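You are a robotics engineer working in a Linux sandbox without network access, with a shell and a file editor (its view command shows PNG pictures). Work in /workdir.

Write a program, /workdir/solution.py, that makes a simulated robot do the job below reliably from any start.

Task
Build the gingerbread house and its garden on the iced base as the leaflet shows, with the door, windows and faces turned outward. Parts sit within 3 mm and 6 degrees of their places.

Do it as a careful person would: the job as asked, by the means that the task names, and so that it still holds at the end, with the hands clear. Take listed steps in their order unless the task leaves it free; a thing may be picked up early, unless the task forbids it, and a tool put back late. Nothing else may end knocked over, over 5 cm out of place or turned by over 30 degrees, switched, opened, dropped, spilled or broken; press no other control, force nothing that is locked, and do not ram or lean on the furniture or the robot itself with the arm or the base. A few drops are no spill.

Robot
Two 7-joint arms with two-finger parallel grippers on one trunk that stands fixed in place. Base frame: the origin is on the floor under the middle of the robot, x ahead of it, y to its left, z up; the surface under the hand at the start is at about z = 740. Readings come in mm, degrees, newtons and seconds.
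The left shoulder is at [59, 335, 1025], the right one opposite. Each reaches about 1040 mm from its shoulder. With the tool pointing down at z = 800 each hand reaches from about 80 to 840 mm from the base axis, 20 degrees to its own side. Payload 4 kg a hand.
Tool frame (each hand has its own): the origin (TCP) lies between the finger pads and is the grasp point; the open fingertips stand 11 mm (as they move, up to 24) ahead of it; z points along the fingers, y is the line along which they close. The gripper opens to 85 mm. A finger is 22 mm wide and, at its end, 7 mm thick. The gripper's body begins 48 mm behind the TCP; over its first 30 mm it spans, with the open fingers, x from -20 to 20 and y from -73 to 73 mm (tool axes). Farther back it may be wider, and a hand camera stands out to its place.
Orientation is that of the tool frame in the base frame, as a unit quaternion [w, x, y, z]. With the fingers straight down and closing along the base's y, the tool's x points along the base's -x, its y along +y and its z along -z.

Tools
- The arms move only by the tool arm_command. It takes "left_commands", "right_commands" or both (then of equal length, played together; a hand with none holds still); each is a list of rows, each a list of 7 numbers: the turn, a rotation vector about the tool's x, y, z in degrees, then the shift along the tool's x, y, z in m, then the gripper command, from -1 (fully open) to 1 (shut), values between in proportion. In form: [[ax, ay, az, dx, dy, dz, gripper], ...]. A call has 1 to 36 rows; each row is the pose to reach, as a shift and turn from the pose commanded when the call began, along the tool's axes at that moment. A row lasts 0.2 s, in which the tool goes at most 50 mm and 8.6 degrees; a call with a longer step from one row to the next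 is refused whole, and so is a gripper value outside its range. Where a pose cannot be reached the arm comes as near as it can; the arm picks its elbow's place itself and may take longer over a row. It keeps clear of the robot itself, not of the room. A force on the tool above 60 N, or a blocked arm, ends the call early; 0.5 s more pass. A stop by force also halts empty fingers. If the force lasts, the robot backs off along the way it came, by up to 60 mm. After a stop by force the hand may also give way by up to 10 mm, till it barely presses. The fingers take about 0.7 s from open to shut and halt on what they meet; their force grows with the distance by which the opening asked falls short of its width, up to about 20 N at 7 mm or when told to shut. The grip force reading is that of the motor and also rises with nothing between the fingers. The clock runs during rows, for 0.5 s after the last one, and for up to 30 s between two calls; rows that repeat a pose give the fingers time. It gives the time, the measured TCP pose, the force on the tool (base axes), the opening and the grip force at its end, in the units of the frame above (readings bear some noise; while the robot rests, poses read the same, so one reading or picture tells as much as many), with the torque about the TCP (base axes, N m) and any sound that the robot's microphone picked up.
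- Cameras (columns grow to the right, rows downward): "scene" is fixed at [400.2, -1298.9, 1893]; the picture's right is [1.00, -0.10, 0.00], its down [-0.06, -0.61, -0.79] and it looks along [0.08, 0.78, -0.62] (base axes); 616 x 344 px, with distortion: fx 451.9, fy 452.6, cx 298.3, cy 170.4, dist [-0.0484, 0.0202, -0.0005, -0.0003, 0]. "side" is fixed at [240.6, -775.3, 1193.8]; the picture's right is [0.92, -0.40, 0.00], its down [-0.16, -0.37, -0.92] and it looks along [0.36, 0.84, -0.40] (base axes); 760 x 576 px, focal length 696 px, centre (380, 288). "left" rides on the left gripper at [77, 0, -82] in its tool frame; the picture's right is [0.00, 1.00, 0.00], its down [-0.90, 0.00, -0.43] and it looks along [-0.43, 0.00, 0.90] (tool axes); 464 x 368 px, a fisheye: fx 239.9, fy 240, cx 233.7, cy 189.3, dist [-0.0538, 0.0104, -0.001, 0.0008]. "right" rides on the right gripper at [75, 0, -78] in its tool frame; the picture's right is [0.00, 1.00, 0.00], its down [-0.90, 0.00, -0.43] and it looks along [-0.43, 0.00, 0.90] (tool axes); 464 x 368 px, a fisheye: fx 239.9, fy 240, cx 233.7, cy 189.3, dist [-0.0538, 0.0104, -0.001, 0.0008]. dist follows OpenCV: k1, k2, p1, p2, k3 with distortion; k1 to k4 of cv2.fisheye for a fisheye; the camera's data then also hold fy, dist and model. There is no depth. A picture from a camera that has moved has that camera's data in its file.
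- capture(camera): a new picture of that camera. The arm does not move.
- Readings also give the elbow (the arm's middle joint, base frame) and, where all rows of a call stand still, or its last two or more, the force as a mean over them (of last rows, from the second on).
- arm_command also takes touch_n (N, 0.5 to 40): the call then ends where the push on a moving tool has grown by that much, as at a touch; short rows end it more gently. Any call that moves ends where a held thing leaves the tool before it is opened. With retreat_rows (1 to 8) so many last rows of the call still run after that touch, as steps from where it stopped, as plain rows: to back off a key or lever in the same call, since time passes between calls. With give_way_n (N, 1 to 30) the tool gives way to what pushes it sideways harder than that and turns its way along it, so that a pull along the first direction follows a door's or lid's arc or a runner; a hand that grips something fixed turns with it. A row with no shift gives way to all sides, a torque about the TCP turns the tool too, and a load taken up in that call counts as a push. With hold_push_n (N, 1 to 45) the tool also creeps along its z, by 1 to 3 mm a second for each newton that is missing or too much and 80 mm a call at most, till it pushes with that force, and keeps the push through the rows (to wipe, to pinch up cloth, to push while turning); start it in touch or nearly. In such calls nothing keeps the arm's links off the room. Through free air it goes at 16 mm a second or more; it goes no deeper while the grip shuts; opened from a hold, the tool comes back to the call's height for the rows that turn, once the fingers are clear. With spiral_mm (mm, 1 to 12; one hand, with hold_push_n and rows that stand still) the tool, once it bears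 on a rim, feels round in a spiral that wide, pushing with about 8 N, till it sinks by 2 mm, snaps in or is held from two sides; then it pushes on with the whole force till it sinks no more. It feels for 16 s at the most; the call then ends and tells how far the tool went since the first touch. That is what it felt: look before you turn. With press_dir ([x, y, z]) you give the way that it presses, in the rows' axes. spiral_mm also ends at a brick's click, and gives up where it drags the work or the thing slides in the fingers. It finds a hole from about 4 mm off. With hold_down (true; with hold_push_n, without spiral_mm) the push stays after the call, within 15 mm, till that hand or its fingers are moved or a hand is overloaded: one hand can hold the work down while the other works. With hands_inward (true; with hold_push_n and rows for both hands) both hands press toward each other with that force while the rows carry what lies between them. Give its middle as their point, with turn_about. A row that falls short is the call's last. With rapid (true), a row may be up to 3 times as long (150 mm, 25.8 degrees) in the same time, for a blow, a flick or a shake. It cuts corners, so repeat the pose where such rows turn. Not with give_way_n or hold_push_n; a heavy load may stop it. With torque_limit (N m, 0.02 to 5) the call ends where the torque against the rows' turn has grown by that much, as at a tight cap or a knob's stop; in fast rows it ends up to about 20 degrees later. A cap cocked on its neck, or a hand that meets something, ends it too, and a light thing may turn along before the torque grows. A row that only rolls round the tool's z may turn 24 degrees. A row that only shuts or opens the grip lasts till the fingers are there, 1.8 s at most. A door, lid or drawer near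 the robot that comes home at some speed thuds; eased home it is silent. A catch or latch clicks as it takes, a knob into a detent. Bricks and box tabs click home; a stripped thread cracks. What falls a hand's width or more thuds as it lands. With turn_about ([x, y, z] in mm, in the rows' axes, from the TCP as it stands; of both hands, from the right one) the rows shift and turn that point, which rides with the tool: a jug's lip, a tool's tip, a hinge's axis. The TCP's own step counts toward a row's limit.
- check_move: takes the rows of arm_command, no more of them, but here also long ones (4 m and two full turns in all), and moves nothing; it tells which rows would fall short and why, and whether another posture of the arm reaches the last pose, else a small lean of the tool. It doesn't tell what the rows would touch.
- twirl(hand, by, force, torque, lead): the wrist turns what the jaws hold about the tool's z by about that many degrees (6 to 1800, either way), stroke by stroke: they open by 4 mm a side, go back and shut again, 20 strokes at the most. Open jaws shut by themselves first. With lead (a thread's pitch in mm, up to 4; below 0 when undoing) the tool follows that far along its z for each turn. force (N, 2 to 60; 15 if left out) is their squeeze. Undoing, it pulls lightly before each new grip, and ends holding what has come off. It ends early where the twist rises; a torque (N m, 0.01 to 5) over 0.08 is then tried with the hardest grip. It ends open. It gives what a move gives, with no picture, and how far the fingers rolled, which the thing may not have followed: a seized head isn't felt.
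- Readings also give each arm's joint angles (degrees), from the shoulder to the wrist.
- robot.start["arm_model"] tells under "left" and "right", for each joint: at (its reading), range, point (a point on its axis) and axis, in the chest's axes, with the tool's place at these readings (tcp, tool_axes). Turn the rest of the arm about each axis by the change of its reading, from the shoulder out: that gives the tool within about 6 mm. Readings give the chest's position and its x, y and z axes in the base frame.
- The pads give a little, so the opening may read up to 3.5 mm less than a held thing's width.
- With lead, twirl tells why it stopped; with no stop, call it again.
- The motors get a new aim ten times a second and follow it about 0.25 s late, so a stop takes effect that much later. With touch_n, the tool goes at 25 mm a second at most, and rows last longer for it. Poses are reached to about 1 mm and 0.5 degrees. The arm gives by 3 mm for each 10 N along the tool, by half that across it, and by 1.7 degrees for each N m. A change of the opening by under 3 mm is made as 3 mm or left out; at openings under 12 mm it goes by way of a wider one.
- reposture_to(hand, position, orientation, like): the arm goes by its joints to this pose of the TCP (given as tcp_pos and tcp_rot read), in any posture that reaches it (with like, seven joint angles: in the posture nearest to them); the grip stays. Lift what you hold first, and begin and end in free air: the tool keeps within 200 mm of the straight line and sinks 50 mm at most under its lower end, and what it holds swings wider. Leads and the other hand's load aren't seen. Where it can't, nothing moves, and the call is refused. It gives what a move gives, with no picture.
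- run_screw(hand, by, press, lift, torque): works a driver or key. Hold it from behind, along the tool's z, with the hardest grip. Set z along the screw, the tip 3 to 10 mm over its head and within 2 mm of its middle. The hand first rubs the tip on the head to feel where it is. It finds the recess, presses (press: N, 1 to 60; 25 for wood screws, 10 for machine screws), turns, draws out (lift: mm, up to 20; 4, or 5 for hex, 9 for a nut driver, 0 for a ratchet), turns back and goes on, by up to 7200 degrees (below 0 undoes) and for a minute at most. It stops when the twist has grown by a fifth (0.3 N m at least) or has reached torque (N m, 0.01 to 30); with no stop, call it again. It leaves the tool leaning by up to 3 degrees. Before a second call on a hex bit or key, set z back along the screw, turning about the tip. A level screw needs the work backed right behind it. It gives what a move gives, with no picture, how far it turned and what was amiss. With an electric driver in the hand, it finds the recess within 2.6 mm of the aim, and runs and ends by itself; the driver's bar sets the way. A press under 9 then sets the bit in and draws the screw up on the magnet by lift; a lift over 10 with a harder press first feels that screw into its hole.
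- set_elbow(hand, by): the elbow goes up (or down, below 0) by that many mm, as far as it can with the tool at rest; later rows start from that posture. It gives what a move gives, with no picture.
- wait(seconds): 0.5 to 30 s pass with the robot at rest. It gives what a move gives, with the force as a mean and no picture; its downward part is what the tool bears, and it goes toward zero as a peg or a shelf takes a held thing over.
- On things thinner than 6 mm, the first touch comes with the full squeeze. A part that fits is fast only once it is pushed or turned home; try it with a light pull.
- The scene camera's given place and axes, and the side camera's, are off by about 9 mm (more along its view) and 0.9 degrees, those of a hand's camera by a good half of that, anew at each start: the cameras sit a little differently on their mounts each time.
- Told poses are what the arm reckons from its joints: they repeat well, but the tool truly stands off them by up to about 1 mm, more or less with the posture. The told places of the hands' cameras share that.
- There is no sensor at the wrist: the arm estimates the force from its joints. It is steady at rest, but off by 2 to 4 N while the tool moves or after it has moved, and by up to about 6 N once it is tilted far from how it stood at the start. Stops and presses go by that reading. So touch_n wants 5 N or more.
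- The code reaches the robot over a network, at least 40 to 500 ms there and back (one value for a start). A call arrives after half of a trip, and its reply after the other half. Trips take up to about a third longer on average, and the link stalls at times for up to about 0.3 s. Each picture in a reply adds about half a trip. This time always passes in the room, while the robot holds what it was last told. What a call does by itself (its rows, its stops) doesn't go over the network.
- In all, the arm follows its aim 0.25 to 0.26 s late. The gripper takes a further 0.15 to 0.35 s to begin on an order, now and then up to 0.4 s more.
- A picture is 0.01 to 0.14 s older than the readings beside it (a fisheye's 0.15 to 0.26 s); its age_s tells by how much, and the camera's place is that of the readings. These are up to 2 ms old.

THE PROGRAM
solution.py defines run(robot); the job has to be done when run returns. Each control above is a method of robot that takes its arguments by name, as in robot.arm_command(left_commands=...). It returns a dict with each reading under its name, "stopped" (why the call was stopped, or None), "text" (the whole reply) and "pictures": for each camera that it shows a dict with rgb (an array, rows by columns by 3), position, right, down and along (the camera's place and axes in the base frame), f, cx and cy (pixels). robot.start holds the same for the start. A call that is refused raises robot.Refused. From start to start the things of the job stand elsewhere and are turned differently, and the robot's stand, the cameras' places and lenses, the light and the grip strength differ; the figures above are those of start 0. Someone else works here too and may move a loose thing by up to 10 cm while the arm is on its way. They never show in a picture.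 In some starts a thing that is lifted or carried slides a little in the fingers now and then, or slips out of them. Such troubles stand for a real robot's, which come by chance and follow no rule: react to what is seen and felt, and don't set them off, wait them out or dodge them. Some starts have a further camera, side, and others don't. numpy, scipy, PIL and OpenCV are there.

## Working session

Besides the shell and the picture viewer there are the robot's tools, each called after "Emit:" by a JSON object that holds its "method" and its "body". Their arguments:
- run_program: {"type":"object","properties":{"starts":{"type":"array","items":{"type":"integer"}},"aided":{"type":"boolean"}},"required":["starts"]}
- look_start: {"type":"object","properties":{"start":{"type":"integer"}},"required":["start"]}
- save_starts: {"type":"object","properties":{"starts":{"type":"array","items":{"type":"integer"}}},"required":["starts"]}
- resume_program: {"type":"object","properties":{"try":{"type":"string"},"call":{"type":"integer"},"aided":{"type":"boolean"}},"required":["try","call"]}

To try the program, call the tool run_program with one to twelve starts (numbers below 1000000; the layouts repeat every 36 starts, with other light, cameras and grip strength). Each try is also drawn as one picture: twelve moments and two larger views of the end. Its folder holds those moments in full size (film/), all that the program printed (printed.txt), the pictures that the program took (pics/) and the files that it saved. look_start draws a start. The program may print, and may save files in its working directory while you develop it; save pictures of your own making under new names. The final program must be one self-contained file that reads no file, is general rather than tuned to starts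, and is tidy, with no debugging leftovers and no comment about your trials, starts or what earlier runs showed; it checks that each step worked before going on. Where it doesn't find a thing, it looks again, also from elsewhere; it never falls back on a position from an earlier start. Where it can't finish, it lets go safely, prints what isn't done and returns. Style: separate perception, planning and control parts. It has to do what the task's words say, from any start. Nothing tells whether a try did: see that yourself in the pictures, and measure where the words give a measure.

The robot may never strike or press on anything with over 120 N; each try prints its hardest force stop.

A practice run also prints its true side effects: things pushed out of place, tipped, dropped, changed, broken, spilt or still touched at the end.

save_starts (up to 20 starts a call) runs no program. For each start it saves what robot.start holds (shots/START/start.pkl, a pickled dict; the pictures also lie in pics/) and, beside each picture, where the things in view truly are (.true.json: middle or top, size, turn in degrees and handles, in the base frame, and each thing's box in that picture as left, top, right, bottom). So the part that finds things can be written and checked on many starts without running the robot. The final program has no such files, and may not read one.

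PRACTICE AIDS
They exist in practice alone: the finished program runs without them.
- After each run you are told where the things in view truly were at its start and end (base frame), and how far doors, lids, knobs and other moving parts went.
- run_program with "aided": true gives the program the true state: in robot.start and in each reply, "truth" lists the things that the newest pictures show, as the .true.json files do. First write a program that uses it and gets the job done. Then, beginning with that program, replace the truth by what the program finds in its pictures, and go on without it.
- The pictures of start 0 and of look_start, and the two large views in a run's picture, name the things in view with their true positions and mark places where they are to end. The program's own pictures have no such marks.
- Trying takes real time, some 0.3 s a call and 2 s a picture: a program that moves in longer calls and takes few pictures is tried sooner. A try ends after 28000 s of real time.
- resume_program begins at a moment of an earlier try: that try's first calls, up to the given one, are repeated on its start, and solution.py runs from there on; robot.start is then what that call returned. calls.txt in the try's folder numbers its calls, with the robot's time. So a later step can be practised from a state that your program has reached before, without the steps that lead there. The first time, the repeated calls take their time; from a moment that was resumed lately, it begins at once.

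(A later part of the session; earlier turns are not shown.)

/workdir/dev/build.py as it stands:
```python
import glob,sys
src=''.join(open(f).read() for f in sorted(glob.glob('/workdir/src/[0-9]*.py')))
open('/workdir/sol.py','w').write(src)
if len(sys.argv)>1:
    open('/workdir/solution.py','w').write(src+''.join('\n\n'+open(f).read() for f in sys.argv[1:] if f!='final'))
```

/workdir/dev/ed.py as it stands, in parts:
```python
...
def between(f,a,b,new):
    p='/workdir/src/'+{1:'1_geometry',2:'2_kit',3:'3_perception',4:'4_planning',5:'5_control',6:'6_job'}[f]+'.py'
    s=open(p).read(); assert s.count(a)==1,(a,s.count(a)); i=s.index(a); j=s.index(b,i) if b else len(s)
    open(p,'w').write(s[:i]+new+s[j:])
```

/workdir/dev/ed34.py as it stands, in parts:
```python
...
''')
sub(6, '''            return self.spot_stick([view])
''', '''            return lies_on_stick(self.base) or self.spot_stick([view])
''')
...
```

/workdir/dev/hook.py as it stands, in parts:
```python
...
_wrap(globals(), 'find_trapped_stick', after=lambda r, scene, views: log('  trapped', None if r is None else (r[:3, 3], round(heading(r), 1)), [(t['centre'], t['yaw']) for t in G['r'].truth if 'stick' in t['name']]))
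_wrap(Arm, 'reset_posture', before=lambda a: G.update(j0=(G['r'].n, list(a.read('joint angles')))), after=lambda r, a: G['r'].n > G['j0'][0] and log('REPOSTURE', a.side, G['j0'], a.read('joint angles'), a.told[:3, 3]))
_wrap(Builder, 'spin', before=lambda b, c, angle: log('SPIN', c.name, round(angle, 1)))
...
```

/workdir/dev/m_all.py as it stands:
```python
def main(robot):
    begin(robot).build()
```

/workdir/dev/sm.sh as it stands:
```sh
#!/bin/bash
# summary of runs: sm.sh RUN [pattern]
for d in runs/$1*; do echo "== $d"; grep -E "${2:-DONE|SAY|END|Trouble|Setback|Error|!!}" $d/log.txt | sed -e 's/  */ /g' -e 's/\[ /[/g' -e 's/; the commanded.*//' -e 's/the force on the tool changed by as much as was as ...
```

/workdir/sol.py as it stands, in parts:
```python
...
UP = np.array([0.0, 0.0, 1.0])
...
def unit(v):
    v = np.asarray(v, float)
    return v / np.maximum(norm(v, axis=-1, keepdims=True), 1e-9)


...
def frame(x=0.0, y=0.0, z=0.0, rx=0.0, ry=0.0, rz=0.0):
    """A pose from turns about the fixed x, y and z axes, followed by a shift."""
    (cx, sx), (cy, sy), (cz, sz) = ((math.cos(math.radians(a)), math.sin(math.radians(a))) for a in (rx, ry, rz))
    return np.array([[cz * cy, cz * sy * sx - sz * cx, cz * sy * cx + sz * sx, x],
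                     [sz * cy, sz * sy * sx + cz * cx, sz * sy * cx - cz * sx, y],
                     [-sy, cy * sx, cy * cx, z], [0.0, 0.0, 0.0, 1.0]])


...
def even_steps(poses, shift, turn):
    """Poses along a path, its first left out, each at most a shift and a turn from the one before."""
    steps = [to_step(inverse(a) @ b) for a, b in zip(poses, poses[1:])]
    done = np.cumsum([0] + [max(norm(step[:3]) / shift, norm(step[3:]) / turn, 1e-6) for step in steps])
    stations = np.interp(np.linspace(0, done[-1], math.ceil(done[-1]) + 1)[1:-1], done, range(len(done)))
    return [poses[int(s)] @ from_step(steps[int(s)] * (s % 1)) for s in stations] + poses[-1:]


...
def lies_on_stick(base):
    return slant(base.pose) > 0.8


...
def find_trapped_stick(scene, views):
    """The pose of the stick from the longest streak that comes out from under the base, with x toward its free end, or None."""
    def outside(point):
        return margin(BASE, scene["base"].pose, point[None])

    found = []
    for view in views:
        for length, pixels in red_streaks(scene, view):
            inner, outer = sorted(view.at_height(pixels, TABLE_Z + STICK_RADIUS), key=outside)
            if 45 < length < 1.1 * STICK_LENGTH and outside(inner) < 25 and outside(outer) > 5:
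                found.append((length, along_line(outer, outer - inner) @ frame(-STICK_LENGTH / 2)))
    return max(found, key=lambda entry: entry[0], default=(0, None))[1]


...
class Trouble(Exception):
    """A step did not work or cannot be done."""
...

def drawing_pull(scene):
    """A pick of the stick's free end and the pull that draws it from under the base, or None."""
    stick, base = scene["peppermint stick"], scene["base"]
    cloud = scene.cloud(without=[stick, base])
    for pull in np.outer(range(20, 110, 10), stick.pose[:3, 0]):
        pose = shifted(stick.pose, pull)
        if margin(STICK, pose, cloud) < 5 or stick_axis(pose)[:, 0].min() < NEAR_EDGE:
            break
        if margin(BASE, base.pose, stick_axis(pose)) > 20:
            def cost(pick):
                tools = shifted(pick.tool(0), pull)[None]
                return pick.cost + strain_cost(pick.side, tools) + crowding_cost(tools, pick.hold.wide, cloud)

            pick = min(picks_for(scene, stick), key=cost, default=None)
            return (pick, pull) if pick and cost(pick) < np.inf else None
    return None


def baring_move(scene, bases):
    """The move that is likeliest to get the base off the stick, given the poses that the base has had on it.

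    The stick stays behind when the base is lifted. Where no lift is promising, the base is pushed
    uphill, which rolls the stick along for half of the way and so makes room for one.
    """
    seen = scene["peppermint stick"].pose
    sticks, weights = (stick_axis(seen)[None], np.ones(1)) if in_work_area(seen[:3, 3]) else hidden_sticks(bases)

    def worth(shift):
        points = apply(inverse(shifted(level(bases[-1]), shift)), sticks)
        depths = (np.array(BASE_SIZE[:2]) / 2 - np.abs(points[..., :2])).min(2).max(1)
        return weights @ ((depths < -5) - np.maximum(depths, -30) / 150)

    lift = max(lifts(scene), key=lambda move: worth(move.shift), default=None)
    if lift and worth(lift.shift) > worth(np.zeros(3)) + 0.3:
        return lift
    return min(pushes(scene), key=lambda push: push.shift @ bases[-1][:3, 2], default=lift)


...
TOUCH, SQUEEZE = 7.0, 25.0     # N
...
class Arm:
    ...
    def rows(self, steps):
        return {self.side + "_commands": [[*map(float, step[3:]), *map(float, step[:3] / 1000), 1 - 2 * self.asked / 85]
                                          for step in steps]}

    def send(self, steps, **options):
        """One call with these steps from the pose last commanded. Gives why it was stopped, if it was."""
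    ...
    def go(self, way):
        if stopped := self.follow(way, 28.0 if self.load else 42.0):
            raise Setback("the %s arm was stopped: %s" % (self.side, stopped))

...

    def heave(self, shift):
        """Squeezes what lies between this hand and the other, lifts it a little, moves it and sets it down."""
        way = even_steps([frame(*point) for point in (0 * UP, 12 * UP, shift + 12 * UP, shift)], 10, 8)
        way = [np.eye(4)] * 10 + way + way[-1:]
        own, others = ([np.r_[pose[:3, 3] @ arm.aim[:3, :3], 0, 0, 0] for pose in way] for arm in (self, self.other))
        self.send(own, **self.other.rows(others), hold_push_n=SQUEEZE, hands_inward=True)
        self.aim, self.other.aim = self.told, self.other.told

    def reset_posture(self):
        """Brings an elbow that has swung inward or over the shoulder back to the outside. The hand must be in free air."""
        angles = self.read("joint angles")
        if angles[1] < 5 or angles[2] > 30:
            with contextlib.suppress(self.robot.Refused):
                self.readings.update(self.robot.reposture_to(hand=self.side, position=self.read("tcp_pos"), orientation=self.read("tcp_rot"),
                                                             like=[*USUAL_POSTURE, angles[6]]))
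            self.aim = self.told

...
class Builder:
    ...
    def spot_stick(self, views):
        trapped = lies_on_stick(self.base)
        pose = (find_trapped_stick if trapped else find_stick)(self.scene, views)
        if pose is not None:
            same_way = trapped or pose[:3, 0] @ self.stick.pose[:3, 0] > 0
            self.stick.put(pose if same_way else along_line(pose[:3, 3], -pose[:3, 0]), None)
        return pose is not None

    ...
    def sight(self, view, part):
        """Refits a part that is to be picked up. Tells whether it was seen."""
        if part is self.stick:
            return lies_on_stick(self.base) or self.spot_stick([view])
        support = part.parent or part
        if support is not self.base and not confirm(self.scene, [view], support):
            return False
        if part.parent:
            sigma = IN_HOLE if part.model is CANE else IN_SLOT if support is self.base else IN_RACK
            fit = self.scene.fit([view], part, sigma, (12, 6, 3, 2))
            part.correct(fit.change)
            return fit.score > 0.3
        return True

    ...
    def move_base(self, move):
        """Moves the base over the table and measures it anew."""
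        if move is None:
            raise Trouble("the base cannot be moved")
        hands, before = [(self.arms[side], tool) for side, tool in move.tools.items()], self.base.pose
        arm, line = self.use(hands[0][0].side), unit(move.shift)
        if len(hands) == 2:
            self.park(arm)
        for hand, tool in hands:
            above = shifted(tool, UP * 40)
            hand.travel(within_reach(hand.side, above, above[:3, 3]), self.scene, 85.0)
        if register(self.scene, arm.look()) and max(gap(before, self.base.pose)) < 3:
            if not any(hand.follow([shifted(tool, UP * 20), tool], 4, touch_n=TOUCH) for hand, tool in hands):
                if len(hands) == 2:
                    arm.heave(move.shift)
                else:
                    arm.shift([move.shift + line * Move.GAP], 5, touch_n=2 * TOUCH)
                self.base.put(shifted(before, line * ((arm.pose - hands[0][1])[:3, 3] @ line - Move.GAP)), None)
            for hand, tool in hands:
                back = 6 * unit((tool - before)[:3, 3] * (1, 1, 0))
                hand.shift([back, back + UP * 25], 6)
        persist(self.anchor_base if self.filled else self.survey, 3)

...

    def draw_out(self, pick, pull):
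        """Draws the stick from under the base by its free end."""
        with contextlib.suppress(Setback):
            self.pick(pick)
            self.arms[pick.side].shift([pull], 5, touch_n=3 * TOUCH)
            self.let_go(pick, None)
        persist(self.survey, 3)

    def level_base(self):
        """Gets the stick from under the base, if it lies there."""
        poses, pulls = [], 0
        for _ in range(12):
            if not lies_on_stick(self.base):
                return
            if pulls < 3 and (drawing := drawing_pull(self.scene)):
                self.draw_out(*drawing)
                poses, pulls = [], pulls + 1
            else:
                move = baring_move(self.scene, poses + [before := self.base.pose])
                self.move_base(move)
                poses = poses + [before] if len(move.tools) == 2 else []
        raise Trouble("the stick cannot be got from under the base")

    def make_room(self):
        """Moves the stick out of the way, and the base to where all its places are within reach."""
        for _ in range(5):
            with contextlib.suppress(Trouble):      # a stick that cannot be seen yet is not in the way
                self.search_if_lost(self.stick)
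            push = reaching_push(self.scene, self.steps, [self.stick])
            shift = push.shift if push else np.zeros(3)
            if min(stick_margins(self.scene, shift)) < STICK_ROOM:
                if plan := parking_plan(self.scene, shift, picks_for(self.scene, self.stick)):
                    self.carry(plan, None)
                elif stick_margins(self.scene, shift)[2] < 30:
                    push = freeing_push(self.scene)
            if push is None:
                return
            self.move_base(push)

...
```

```bash
cd /workdir && W=200 dev/sm.sh 060 "PUSH|PULL|trapped|SAY|REPOST|PICK|END|!!" | sed -e 's/array//g' | cut -c1-190; python -m dev.t81 060_start108
```

```text
== runs/060_start108
REPOSTURE right (25, [-6.0, 28.6, 54.0, 74.1, -22.7, 88.2, -97.9]) [-24.7, 23.5, 20.4, 73.2, -7.9, 84.6, -110.7] [440. -620.4 1070.2]
 trapped None []
PUSH call 36 ({'left': ([515., 167., 767., 0., -0., 88.]), 'right': ([504., -88., 756., -0., -0., -92.])}, ([-78., -56., 0.]))
REPOSTURE left (37, [0.8, 35.7, 73.6, 74.2, -34.2, 93.9, -89.4]) [-25.7, 23.8, 19.5, 72.7, -7.9, 85.3, -112.1] [439.2 621.4 1070.3]
REPOSTURE right (66, [-7.8, 27.8, 50.4, 73.7, -21.0, 87.7, -100.2]) [-25.6, 23.6, 19.2, 72.7, -7.5, 85.0, -111.7] [440.5 -621.7 1071.5]
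 trapped None []
PUSH call 77 ({'left': ([439., 132., 764., 0., -0., 86.]), 'right': ([421., -124., 755., -0., -0., -94.])}, ([4., -36., 0.]))
REPOSTURE left (78, [-14.1, 25.6, 38.4, 73.4, -15.4, 86.1, -103.9]) [-24.1, 24.0, 21.7, 72.5, -8.5, 85.3, -109.8] [441. 621.7 1070.2]
SAY Setback: the left arm falls short.
REPOSTURE right (110, [-8.3, 27.8, 49.7, 73.8, -20.6, 87.6, -100.4]) [-25.2, 23.8, 19.8, 72.9, -7.5, 85.0, -111.8] [439.1 -621.8 1069.7]
 trapped (([488.86, 94.15, 745. ]), 168.2) [([488.0, 91.0, 745.0], -102.0)]
PUSH call 121 ({'left': ([446., 116., 764., 0., -0., 85.]), 'right': ([421., -139., 754., -0., -0., -95.])}, ([3., -24., 0.]))
REPOSTURE left (122, [-12.7, 26.0, 41.1, 73.8, -16.7, 86.3, -105.2]) [-26.2, 23.6, 18.3, 73.0, -7.0, 84.6, -113.4] [439.8 621.9 1068.9]
REPOSTURE right (151, [-7.3, 27.8, 51.3, 74.0, -21.5, 87.7, -99.0]) [-24.4, 23.6, 21.4, 73.1, -8.7, 85.0, -110.4] [439.9 -620.8 1071.2]
 trapped (([491.71, 92.26, 745. ]), 169.1) [([488.0, 91.0, 745.0], -102.0)]
PUSH call 162 ({'left': ([447., 114., 763., 0., -0., 84.]), 'right': ([421., -140., 758., -0., -0., -96.])}, ([3., -24., 0.]))
REPOSTURE left (163, [-16.1, 24.7, 34.8, 73.9, -13.8, 85.4, -105.6]) [-24.0, 23.3, 21.5, 73.6, -8.4, 84.3, -110.3] [439.5 620.7 1070.5]
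REPOSTURE right (193, [-7.5, 28.0, 51.1, 73.6, -21.4, 88.1, -99.7]) [-25.2, 23.6, 20.0, 72.7, -8.0, 85.1, -111.0] [440.6 -620.6 1071.9]
 trapped (([493.32, 93.7 , 745. ]), 168.7) [([488.0, 93.0, 745.0], -102.0)]
PUSH call 204 ({'left': ([454., 111., 762., 0., -0., 83.]), 'right': ([422., -143., 757., -0., -0., -97.])}, ([1., -12., 0.]))
REPOSTURE left (205, [-13.8, 25.3, 38.8, 73.9, -15.3, 85.9, -105.6]) [-25.8, 23.2, 18.6, 73.5, -6.9, 84.4, -112.8] [438.4 620.8 1070.2]
REPOSTURE right (235, [-6.7, 28.2, 52.5, 74.0, -21.8, 88.0, -99.2]) [-25.3, 23.4, 19.3, 73.3, -7.2, 84.6, -111.8] [438.7 -621. 1069.7]
 trapped None [([489.0, 96.0, 745.0], -102.0)]
PUSH call 246 ({'left': ([455., 120., 763., 0., -0., 82.]), 'right': ([420., -133., 753., -0., -0., -98.])}, ([3., -24., 0.]))
REPOSTURE left (247, [-14.3, 25.4, 38.6, 73.8, -15.7, 86.0, -105.4]) [-25.6, 23.3, 19.6, 73.4, -7.7, 84.4, -112.2] [438.6 622.2 1070.2]
REPOSTURE right (276, [-8.0, 27.5, 50.1, 74.2, -21.0, 87.4, -100.2]) [-25.4, 23.4, 19.8, 73.3, -8.0, 84.6, -111.4] [439. -621. 1070.2]
 trapped (([505.12, 96.19, 745. ]), 169.7) [([489.0, 98.0, 745.0], 77.0)]
PUSH call 287 ({'left': ([460., 117., 761., 0., -0., 81.]), 'right': ([422., -136., 756., -0., -0., -99.])}, ([-1., -12., 0.]))
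REPOSTURE left (288, [-15.6, 25.0, 36.2, 73.5, -14.6, 86.1, -104.9]) [-24.6, 23.4, 21.1, 73.3, -8.3, 84.9, -110.3] [438. 620.8 1070.8]
REPOSTURE right (318, [-8.1, 27.8, 49.8, 73.4, -20.7, 88.0, -100.1]) [-24.9, 23.6, 19.7, 72.7, -7.4, 85.0, -111.5] [441.1 -620.3 1072. ]
 trapped None [([489.0, 100.0, 745.0], 78.0)]
PUSH call 329 ({'left': ([462., 126., 763., 0., -0., 80.]), 'right': ([417., -126., 757., -0., -0., -100.])}, ([3., -24., 0.]))
REPOSTURE left (330, [-13.0, 25.7, 40.5, 73.8, -16.4, 86.3, -104.6]) [-25.7, 23.3, 19.0, 73.4, -7.4, 84.5, -112.4] [438.7 620.9 1070.2]
REPOSTURE right (359, [-8.7, 27.6, 49.2, 73.6, -20.8, 87.8, -100.1]) [-25.0, 23.6, 20.4, 72.8, -8.2, 84.9, -110.7] [440.6 -621.6 1071.3]
 trapped (([509.92, 103.68, 745. ]), 169.9) [([489.0, 101.0, 745.0], 78.0)]
PUSH call 370 ({'left': ([385., -122., 754., 0., -0., 80.])}, ([22., 42., 0.]))
REPOSTURE right (392, [-2.4, 31.4, 62.5, 73.9, -27.5, 90.2, -95.4]) [-25.2, 23.7, 19.3, 72.8, -7.5, 84.8, -112.9] [441.7 -620.2 1070.2]
 trapped None []
PUSH call 403 ({'left': ([471., 172., 764., 0., -0., 82.]), 'right': ([438., -82., 758., -0., -0., -98.])}, ([-15., -46., 0.]))
REPOSTURE left (404, [-13.9, 25.7, 39.2, 73.6, -15.9, 86.1, -104.2]) [-25.1, 23.9, 20.3, 72.7, -8.1, 85.1, -110.9] [439.9 622.2 1069.6]
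REPOSTURE right (436, [-14.8, 25.4, 37.3, 73.7, -15.2, 85.8, -105.2]) [-25.2, 23.5, 19.7, 73.2, -7.9, 84.5, -111.5] [441.1 -620.7 1069.7]
PICK peppermint stick left call 447 cost 4.6 lean 0 hold [12.07 -0. 22.75 18.82 0. 179.01] cpu 311
END sim 1229.0 pics 148 cpu 323
== runs/060_start112
REPOSTURE right (16, [-0.5, 33.4, 68.3, 74.1, -30.7, 92.0, -91.7]) [-25.3, 23.5, 19.5, 73.2, -7.6, 84.7, -111.3] [439.4 -620.6 1070. ]
 trapped (([479.58, 159.66, 745. ]), 60.4) [([481.0, 162.0, 745.0], 153.0)]
PULL [39. 70. 0.]
PICK peppermint stick left call 27 cost 2.8 lean 0 hold [25. 0. 21. 0. -0. 0.] cpu 26
REPOSTURE right (53, [-4.3, 29.6, 57.8, 74.1, -24.9, 89.1, -96.6]) [-24.8, 23.3, 20.4, 73.3, -8.2, 84.6, -111.1] [440.6 -619.4 1070.9]
 trapped (([520.07, 228.17, 745. ]), 58.5) [([521.0, 230.0, 745.0], 151.0)]
PULL [37. 60. 0.]
PICK peppermint stick left call 64 cost 1.6 lean 0 hold [-0. 0. 21. 0. -0. 0.] cpu 44
REPOSTURE right (91, [-6.6, 28.1, 52.4, 74.0, -22.0, 88.1, -99.1]) [-25.3, 23.3, 19.5, 73.2, -7.7, 84.8, -111.6] [439.7 -619.3 1071.1]
 trapped (([558.02, 285.62, 745. ]), 56.5) [([557.0, 286.0, 745.0], 149.0)]
PUSH call 102 ({'left': ([597., 249., 774., 0., -0., 67.]), 'right': ([497., 14., 755., -0., -0., -113.])}, ([-88., -39., 0.]))
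REPOSTURE left (103, [-0.9, 32.6, 66.6, 74.5, -29.6, 91.1, -91.8]) [-24.7, 23.6, 20.6, 73.2, -8.2, 84.9, -110.2] [438.8 620.1 1069.3]
REPOSTURE right (134, [-11.0, 26.3, 43.3, 73.5, -17.6, 86.8, -103.5]) [-25.2, 23.5, 19.0, 72.8, -7.3, 84.8, -112.4] [443.1 -618.6 1071.5]
PICK peppermint stick left call 145 cost 1.6 lean 0 hold [0. -0. 21. 0. -0. 180.] cpu 98
END sim 434.0 pics 53 cpu 116
== runs/060_start120
REPOSTURE right (16, [-15.8, 24.9, 35.2, 73.5, -14.0, 85.7, -106.1]) [-25.1, 23.5, 19.6, 72.9, -7.5, 84.9, -111.6] [440.5 -620.5 1071.2]
 trapped None []
PUSH call 27 ({'left': ([579., 239., 763., -0., -0., -99.]), 'right': ([528., -93., 768., -0., -0., -99.])}, ([-143., 63., 0.]))
REPOSTURE left (28, [-2.3, 31.7, 63.0, 73.8, -27.7, 90.7, -94.2]) [-25.2, 23.8, 19.6, 72.5, -7.5, 85.3, -111.4] [440.9 620.6 1070.5]
REPOSTURE right (57, [-9.1, 27.0, 48.1, 74.0, -19.8, 87.2, -101.0]) [-25.3, 23.1, 19.7, 73.4, -7.6, 84.4, -111.7] [438.7 -621.4 1071.5]
 trapped (([578.42, 49.97, 745. ]), 11.6) [([576.0, 49.0, 745.0], 102.0)]
PULL [39. 8. 0.]
PICK peppermint stick left call 68 cost 1.6 lean 0 hold [0. -0. 21. 0. -0. 180.] cpu 54
REPOSTURE right (94, [-3.0, 30.9, 61.4, 73.9, -26.9, 90.1, -95.0]) [-24.8, 23.6, 20.4, 72.9, -8.0, 84.9, -111.1] [440.5 -620.7 1071. ]
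 trapped (([616.79, 60.44, 745. ]), 10.9) [([613.0, 58.0, 745.0], 101.0)]
PULL [39. 8. 0.]
PICK peppermint stick left call 105 cost 1.6 lean 0 hold [0. -0. 21. 0. -0. 180.] cpu 76
REPOSTURE right (132, [-3.1, 30.7, 60.5, 73.9, -26.1, 89.9, -95.7]) [-25.2, 23.4, 19.5, 73.1, -7.5, 84.7, -111.9] [439.8 -619.9 1070.6]
 trapped (([653.26, 70.27, 745. ]), 10.3) [([649.0, 68.0, 745.0], 101.0)]
PULL [30. 5. 0.]
PICK peppermint stick left call 143 cost 1.6 lean 0 hold [0. -0. 21. 0. -0. 180.] cpu 97
REPOSTURE right (169, [-4.1, 30.4, 59.1, 73.5, -25.6, 89.8, -96.6]) [-25.8, 23.7, 19.0, 72.6, -7.4, 85.0, -112.2] [440.7 -621.4 1070.8]
 trapped (([676.79, 74.54, 745. ]), 7.6) [([675.0, 74.0, 745.0], 100.0)]
PUSH call 180 ({'left': ([457., 285., 764., 0., -0., 101.]), 'right': ([519., -46., 759., -0., -0., -79.])}, ([-44., -20., 0.]))
REPOSTURE left (181, [-0.1, 33.7, 69.0, 74.3, -31.0, 92.0, -90.0]) [-24.4, 23.7, 20.8, 73.0, -7.8, 84.9, -110.2] [439.5 620.5 1069.7]
REPOSTURE right (212, [-9.6, 26.7, 46.5, 74.1, -19.0, 86.6, -101.4]) [-25.2, 23.2, 19.4, 73.7, -7.4, 83.9, -111.3] [440. -621. 1069.7]
PICK peppermint stick left call 223 cost 2.8 lean 0 hold [-25. -0. 21. 0. -0. 180.] cpu 155
END sim 641.6 pics 79 cpu 163
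== runs/060_start125
REPOSTURE right (16, [-4.2, 30.3, 58.7, 74.0, -25.7, 89.4, -96.2]) [-25.3, 23.6, 20.1, 73.3, -8.3, 84.5, -110.8] [439.9 -621.5 1068.5]
 trapped None []
PUSH call 27 ({'left': ([484., 149., 767., 0., -0., 77.]), 'right': ([426., -99., 757., -0., -0., -103.])}, ([132., -59., 0.]))
REPOSTURE left (28, [-1.8, 31.4, 63.9, 74.6, -27.8, 90.1, -92.9]) [-24.7, 23.2, 20.6, 73.8, -7.8, 84.3, -110.2] [437.4 621.4 1069.7]
REPOSTURE right (57, [-12.5, 25.9, 41.2, 73.6, -16.6, 86.6, -103.7]) [-24.7, 23.6, 20.5, 73.0, -7.9, 85.1, -111.2] [439.4 -620.2 1071. ]
 trapped (([427.02, 101.1 , 745. ]), 148.7) [([424.0, 102.0, 745.0], 61.0)]
PULL [-60. 36. 0.]
PICK peppermint stick right call 68 cost 1.6 lean 0 hold [0. -0. 21. 0. -0. 180.] cpu 52
REPOSTURE right (95, [-12.1, 26.2, 42.3, 73.6, -17.2, 86.8, -103.4]) [-24.6, 23.8, 21.1, 73.0, -8.5, 85.2, -110.9] [439.5 -620.5 1069.7]
 trapped (([371.39, 136.07, 745. ]), 146.1) [([370.0, 136.0, 745.0], 58.0)]
PUSH call 106 ({'left': ([566., 149., 759., 0., -0., 76.]), 'right': ([504., -99., 759., -0., -0., -104.])}, ([72., 0., 0.]))
REPOSTURE left (107, [-2.2, 31.2, 62.8, 74.2, -27.2, 90.3, -94.1]) [-24.6, 23.3, 20.4, 73.2, -7.5, 84.8, -111.1] [438.5 620.7 1071.7]
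REPOSTURE right (137, [-15.2, 25.4, 36.8, 73.5, -15.0, 85.9, -105.4]) [-24.7, 23.6, 20.6, 73.2, -8.2, 84.5, -111.1] [440.6 -621.1 1069.1]
PICK peppermint stick left call 148 cost 1.7 lean 0 hold [0. -0. 21. 0. -0. 180.] cpu 121
SAY Setback: the peppermint stick has moved.
PICK peppermint stick right call 150 cost 1.6 lean 0 hold [-0. 0. 21. 0. -0. 0.] cpu 145
PUSH call 165 ({'left': ([776., 23., 758., -35., 4., 164.])}, ([-81., -21., 0.]))
REPOSTURE right (188, [-10.0, 26.6, 45.6, 74.2, -18.4, 86.7, -102.1]) [-25.3, 23.4, 19.8, 73.4, -7.8, 84.8, -111.2] [438.2 -620.2 1069.7]
PUSH call 199 ({'left': ([705., 11., 756., -18., 2., 167.])}, ([-12., -3., 0.]))
REPOSTURE right (222, [-3.7, 30.5, 59.9, 73.8, -25.8, 89.9, -95.7]) [-25.6, 23.7, 19.5, 72.5, -7.6, 85.4, -111.3] [439.5 -621.6 1071.7]
END sim 695.8 pics 80 cpu 230
== runs/060_start128
REPOSTURE right (16, [-8.6, 27.5, 48.9, 73.7, -20.4, 87.7, -100.5]) [-25.2, 23.6, 19.7, 72.9, -7.6, 85.0, -111.5] [439.9 -620.5 1070.8]
 trapped None [([541.0, -44.0, 745.0], -178.0)]
PUSH call 27 ({'left': ([460., 157., 765., 0., -0., 94.]), 'right': ([477., -98., 760., -0., -0., -86.])}, ([-33., -103., 0.]))
REPOSTURE left (28, [1.2, 34.9, 72.4, 74.3, -33.3, 93.1, -89.1]) [-24.7, 23.4, 20.0, 73.3, -7.8, 84.5, -111.1] [441.9 618.2 1070.2]
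REPOSTURE right (58, [-7.0, 27.9, 51.5, 73.9, -21.3, 87.8, -99.2]) [-25.0, 23.2, 19.6, 73.2, -7.4, 84.6, -111.3] [440.1 -620.2 1072.2]
 trapped None [([542.0, -40.0, 745.0], -178.0)]
PUSH call 70 ({'left': ([274., -112., 758., -0., -0., -176.])}, ([178., 71., 0.]))
REPOSTURE right (94, [-6.1, 28.3, 53.3, 74.1, -22.5, 88.2, -98.0]) [-24.9, 23.3, 20.1, 73.3, -7.9, 84.7, -110.8] [439.6 -618.7 1071.2]
 trapped None [([635.0, -36.0, 745.0], 179.0)]
PUSH call 105 ({'left': ([627., 88., 762., 0., -0., 89.]), 'right': ([620., -168., 762., -0., -0., -91.])}, ([-192., 0., 0.]))
REPOSTURE right (136, [-6.1, 28.4, 53.4, 73.8, -22.4, 88.4, -98.9]) [-25.2, 23.3, 19.5, 73.1, -7.6, 84.8, -111.8] [440.6 -619.2 1071.7]
PICK peppermint stick right call 148 cost 2.8 lean 0 hold [-25. -0. 21. 0. -0. 180.] cpu 129
REPOSTURE left (149, [-10.9, 26.3, 44.0, 74.3, -18.1, 86.3, -102.8]) [-25.4, 23.4, 19.4, 73.6, -7.7, 84.2, -111.8] [439.8 620. 1068.3]
END sim 459.7 pics 53 cpu 135
```

View /workdir/v/a.png

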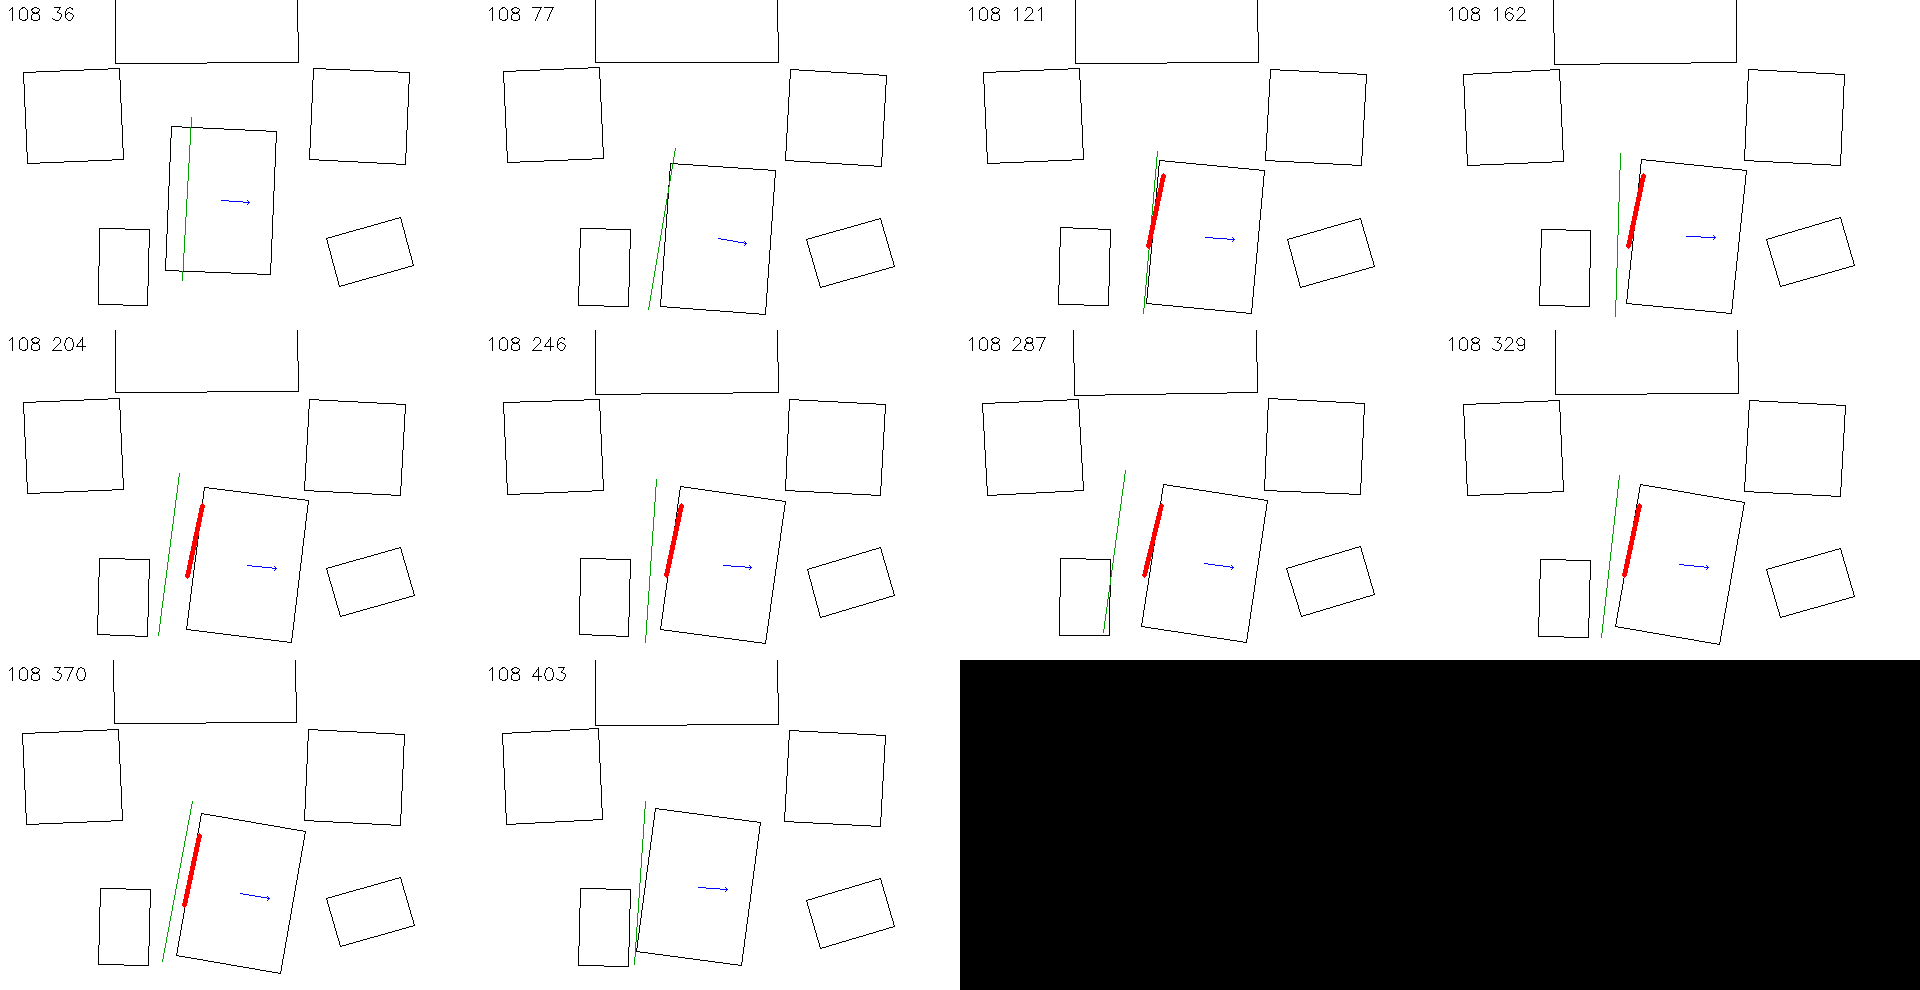

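```bash
cd /workdir && for s in 108 112 120 125 128; do grep -E "PUSH|heaved" runs/060_start$s/log.txt | sed -e 's/array//g' -e 's/  */ /g' | grep -B1 heaved | grep -v '^--' | cut -c1-190; done; grep -n -A12 "PUSH call 77" runs/060_start108/log.txt | sed -e 's/  */ /g' | cut -c1-220;  grep -B6 "falls short" runs/060_start108/log.txt | sed -e 's/  */ /g' | cut -c1-220
```

```text
PUSH call 36 ({'left': ([515., 167., 767., 0., -0., 88.]), 'right': ([504., -88., 756., -0., -0., -92.])}, ([-78., -56., 0.]))
 heaved 46 [(([435.61, 99.28, 760.99]), [1.2, 26.6, -0.4]), (([ 425.48, -131.62, 756.85]), [-2.4, -25.6, 4.5])]
PUSH call 77 ({'left': ([439., 132., 764., 0., -0., 86.]), 'right': ([ 421., -124., 755., -0., -0., -94.])}, ([ 4., -36., 0.]))
 heaved 88 [(([443.05, 84.07, 760.89]), [-0.1, 24.5, 4.3]), (([ 425.53, -146.85, 752.54]), [-1.7, -25.6, 3.2])]
PUSH call 121 ({'left': ([446., 116., 764., 0., -0., 85.]), 'right': ([ 421., -139., 754., -0., -0., -95.])}, ([ 3., -24., 0.]))
 heaved 131 [(([447.47, 80.76, 761.26]), [0.5, 25.5, 0.8]), (([ 424.69, -150.06, 753.48]), [-3.2, -23.3, 4.0])]
PUSH call 162 ({'left': ([447., 114., 763., 0., -0., 84.]), 'right': ([ 421., -140., 758., -0., -0., -96.])}, ([ 3., -24., 0.]))
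 heaved 173 [(([448.25, 79.13, 759.38]), [1.7, 24.7, 2.0]), (([ 424.81, -151.78, 755.8 ]), [-1.6, -23.7, 2.9])]
PUSH call 204 ({'left': ([454., 111., 762., 0., -0., 83.]), 'right': ([ 422., -143., 757., -0., -0., -97.])}, ([ 1., -12., 0.]))
 heaved 215 [(([453.75, 87.27, 760.2 ]), [0.3, 26.2, 2.3]), (([ 424.78, -142.87, 755.75]), [-4.0, -24.9, 7.6])]
PUSH call 246 ({'left': ([455., 120., 763., 0., -0., 82.]), 'right': ([ 420., -133., 753., -0., -0., -98.])}, ([ 3., -24., 0.]))
 heaved 256 [(([455.12, 84.9 , 760.19]), [1.6, 25.9, 2.0]), (([ 423.96, -144.59, 753.24]), [-5.2, -24.4, 4.9])]
PUSH call 287 ({'left': ([460., 117., 761., 0., -0., 81.]), 'right': ([ 422., -136., 756., -0., -0., -99.])}, ([ -1., -12., 0.]))
 heaved 298 [(([457.03, 93.45, 758.87]), [1.1, 25.9, 2.2]), (([ 422.49, -135.86, 754.66]), [-4.0, -24.1, 6.3])]
PUSH call 329 ({'left': ([462., 126., 763., 0., -0., 80.]), 'right': ([ 417., -126., 757., -0., -0., -100.])}, ([ 3., -24., 0.]))
 heaved 339 [(([461.82, 91.8 , 759.77]), [3.5, 25.2, -0.1]), (([ 421.62, -136.08, 757.77]), [-4.8, -23.2, 5.8])]
PUSH call 403 ({'left': ([471., 172., 764., 0., -0., 82.]), 'right': ([438., -82., 758., -0., -0., -98.])}, ([-15., -46., 0.]))
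 heaved 414 [(([454.54, 115.66, 758.52]), [2.4, 25.1, 0.6]), (([ 424.11, -114.46, 757.05]), [-5.1, -23.4, 6.0])]
PUSH call 102 ({'left': ([597., 249., 774., 0., -0., 67.]), 'right': ([ 497., 14., 755., -0., -0., -113.])}, ([-88., -39., 0.]))
 heaved 114 [(([505.5 , 201.69, 770.17]), [11.5, 24.7, -3.2]), (([415.67, -14.82, 754.23]), [-9.6, -22.1, 8.1])]
PUSH call 27 ({'left': ([579., 239., 763., -0., -0., -99.]), 'right': ([528., -93., 768., -0., -0., -99.])}, ([-143., 63., 0.]))
 heaved 36 [(([435.74, 286.64, 763.25]), [1.4, 24.0, 1.9]), (([388.21, -18.52, 762.26]), [-3.0, -26.9, 1.2])]
PUSH call 180 ({'left': ([457., 285., 764., 0., -0., 101.]), 'right': ([519., -46., 759., -0., -0., -79.])}, ([-44., -20., 0.]))
 heaved 191 [(([414.38, 249.94, 760.51]), [-4.4, 26.6, -3.3]), (([473.54, -53.36, 756.82]), [6.0, -25.1, 2.6])]
PUSH call 27 ({'left': ([484., 149., 767., 0., -0., 77.]), 'right': ([ 426., -99., 757., -0., -0., -103.])}, ([132., -59., 0.]))
 heaved 37 [(([614.89, 80.29, 764.1 ]), [4.5, 25.3, -1.4]), (([ 564.03, -144.88, 756.78]), [-6.7, -25.2, 4.6])]
PUSH call 106 ({'left': ([566., 149., 759., 0., -0., 76.]), 'right': ([ 504., -99., 759., -0., -0., -104.])}, ([72., 0., 0.]))
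 heaved 117 [(([637.91, 138.89, 755.62]), [5.5, 23.7, -3.1]), (([582.94, -86.15, 753.48]), [-8.6, -23.6, 0.6])]
PUSH call 27 ({'left': ([460., 157., 765., 0., -0., 94.]), 'right': ([477., -98., 760., -0., -0., -86.])}, ([ -33., -103., 0.]))
 heaved 38 [(([427.93, 43.73, 764.31]), [-4.4, 26.7, 6.5]), (([ 442.6 , -190.28, 758.27]), [3.0, -27.7, 0.5])]
PUSH call 105 ({'left': ([627., 88., 762., 0., -0., 89.]), 'right': ([ 620., -168., 762., -0., -0., -91.])}, ([-192., 0., 0.]))
 heaved 116 [(([434.79, 77.76, 757.73]), [-0.8, 26.8, -1.3]), (([ 426.92, -155.95, 758. ]), [1.4, -26.6, 0.6])]
115:PUSH call 77 ({'left': array([439., 132., 764., 0., -0., 86.]), 'right': array([ 421., -124., 755., -0., -0., -94.])}, array([ 4., -36., 0.]))
116- move 78 left [ 440. 620. 1070.] err [-1.22 0.56 -0.92 -0.08 0.09 0.07] F [0.0, 0.5, -0.3] w 85.1 0.0 j [ -14 26 38 73 -15 86 -104] tw -129 t 205.9 
117-REPOSTURE left (78, [-14.1, 25.6, 38.4, 73.4, -15.4, 86.1, -103.9]) [-24.1, 24.0, 21.7, 72.5, -8.5, 85.3, -109.8] [ 441. 621.7 1070.2]
118- move 81 left [438.86 131.62 803.97] err [-0.54 0.15 2.7 0.33 -0.25 0.12] F [-0.2, 1.5, 1.2] w 85.1 0.1 j [ 4 42 -36 108 36 42 34] tw 41 t 215.2 
119- move 83 right [ 421.24 -123.58 794.79] err [-1.47 1.61 2.72 0.03 -0.25 -0.01] F [0.7, -1.5, 1.8] w 85.1 0.1 j [ 6 42 -34 110 36 40 23] tw -30 t 223.0 
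120- move 84 right [ 421.24 -123.58 794.79] err [-0.77 0.26 1.81 0.03 -0.25 0.15] F [0.8, -0.7, 1.6] w 85.1 0.1 j [ 6 41 -34 110 36 40 23] tw -29 t 224.0 
121- look v085 left t 224.0
122- fit base 1 [ 0.03 0.09 -0. 0. 0. 0.09] 159/162
123- move 86 left [438.86 131.62 763.97] err [-0.65 -0.46 0.97 0.25 -0.32 0.03] F [0.6, 0.8, 2.0] w 85.1 0.0 j [ 6 46 -32 109 40 37 31] tw 37 t 227.0 
124- move 87 right [ 421.24 -123.58 754.79] err [ 0.02 0.03 1.56 0.02 -0.26 -0.01] F [0.4, -0.2, 2.0] w 85.1 0.1 j [ 9 46 -30 112 40 34 19] tw -25 t 229.7 
125- heaved 88 [(array([443.05, 84.07, 760.89]), [-0.1, 24.5, 4.3]), (array([ 425.53, -146.85, 752.54]), [-1.7, -25.6, 3.2])]
126- move 89 left [443.46 90.05 785.89] err [3.28 0.24 3.22 0.18 0.31 0.16] F [1.6, 19.4, -4.5] w 84.7 0.0 j [ 12 46 -33 103 36 43 29] tw 36 t 235.7 
127- move 90 right [ 425.12 -150.74 777.93] err [ 4.23 -0.24 2.17 -0.15 0.33 -0. ] F [-1.9, -17.1, -3.3] w 84.7 0.0 j [ 5 43 -32 112 38 38 24] tw -30 t 237.4 
 move 87 right [ 421.24 -123.58 754.79] err [ 0.02 0.03 1.56 0.02 -0.26 -0.01] F [0.4, -0.2, 2.0] w 85.1 0.1 j [ 9 46 -30 112 40 34 19] tw -25 t 229.7 
 heaved 88 [(array([443.05, 84.07, 760.89]), [-0.1, 24.5, 4.3]), (array([ 425.53, -146.85, 752.54]), [-1.7, -25.6, 3.2])]
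 move 89 left [443.46 90.05 785.89] err [3.28 0.24 3.22 0.18 0.31 0.16] F [1.6, 19.4, -4.5] w 84.7 0.0 j [ 12 46 -33 103 36 43 29] tw 36 t 235.7 
 move 90 right [ 425.12 -150.74 777.93] err [ 4.23 -0.24 2.17 -0.15 0.33 -0. ] F [-1.9, -17.1, -3.3] w 84.7 0.0 j [ 5 43 -32 112 38 38 24] tw -30 t 237.4 
 move 91 left [ 500. 210. 1160.] err [ 1.07 -3.22 -0.63 1.19 0.59 -0.17] F [-0.4, 0.9, 0.3] w 85.1 0.0 j [-17 33 -68 59 30 105 132] tw 145 t 240.8 
 move 92 left [ 500. 210. 1160.] err [ 0.51 -2.91 -1.03 0.76 0.2 -0.28] F [-0.8, 0.4, 0.8] w 85.1 0.1 j [-17 32 -68 59 30 105 132] tw 145 t 241.8 
SAY Setback: the left arm falls short.
```

```bash
cd /workdir && cat > dev/ed35.py <<'EOF'
from dev.ed import *
between(4, "def drawing_pull", "def baring_move", "")
between(5, "    def heave(self, shift):", "    def reset_posture(", '''    def shift_both(self, own, others, **options):
        """One call in which this hand and the other go through shifts together."""
        own, others = ([np.r_[shift @ arm.aim[:3, :3], 0, 0, 0] for shift in shifts]
                       for arm, shifts in ((self, own), (self.other, others)))
        self.send(own, **self.other.rows(others), **options)
        self.aim, self.other.aim = self.told, self.other.told

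    def heave(self, shift):
        """Squeezes what lies between this hand and the other, lifts it a little, moves it, sets it down and lets go."""
        way = [pose[:3, 3] for pose in even_steps([frame(*point) for point in (0 * UP, 12 * UP, shift + 12 * UP, shift)], 10, 8)]
        way = [np.zeros(3)] * 10 + way + way[-1:]
        self.shift_both(way, way, hold_push_n=SQUEEZE, hands_inward=True)
        apart = np.outer((5, 10, 15, 15), unit((self.pose - self.other.pose)[:3, 3] * (1, 1, 0)))
        self.shift_both(apart, -apart)

''')
between(6, "    def draw_out(self, pick, pull):", "    def make_room(", '''    def level_base(self):
        """Gets the stick from under the base, if it lies there."""
        poses = []
        for _ in range(12):
            if not lies_on_stick(self.base):
                return
            poses.append(self.base.pose)
            self.move_base(move := baring_move(self.scene, poses))
            if len(move.tools) == 1:
                poses.clear()
        raise Trouble("the stick cannot be got from under the base")

''')
sub(6, '''            return lies_on_stick(self.base) or self.spot_stick([view])
''', '''            return self.spot_stick([view])
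''')
sub(6, '''        trapped = lies_on_stick(self.base)
        pose = (find_trapped_stick if trapped else find_stick)(self.scene, views)
        if pose is not None:
            same_way = trapped or pose[:3, 0] @ self.stick.pose[:3, 0] > 0
''', '''        pose = (find_trapped_stick if lies_on_stick(self.base) else find_stick)(self.scene, views)
        if pose is not None:
            same_way = pose[:3, 0] @ self.stick.pose[:3, 0] > 0
''')
sub(3, "from under the base, with x toward its free end, or None.", "from under the base, or None.")
sub(6, '''                back = 6 * unit((tool - before)[:3, 3] * (1, 1, 0))
''', '''                back = 6 * unit((tool - before)[:3, 3] * (1, 1, 0)) * (len(hands) == 1)
''')
EOF
python -m dev.ed35 && sed -i '/draw_out/d' dev/hook.py && sed -i "s/log('REPOSTURE', a.side, G\['j0'\], a.read('joint angles'), a.told\[:3, 3\])/log('  reposture', a.side, G['j0'], a.read('joint angles'), a.told[:3, 3])/" dev/hook.py && python dev/build.py && python dev/build.py dev/hook.py dev/m_all.py
```

```text
(no output)
```

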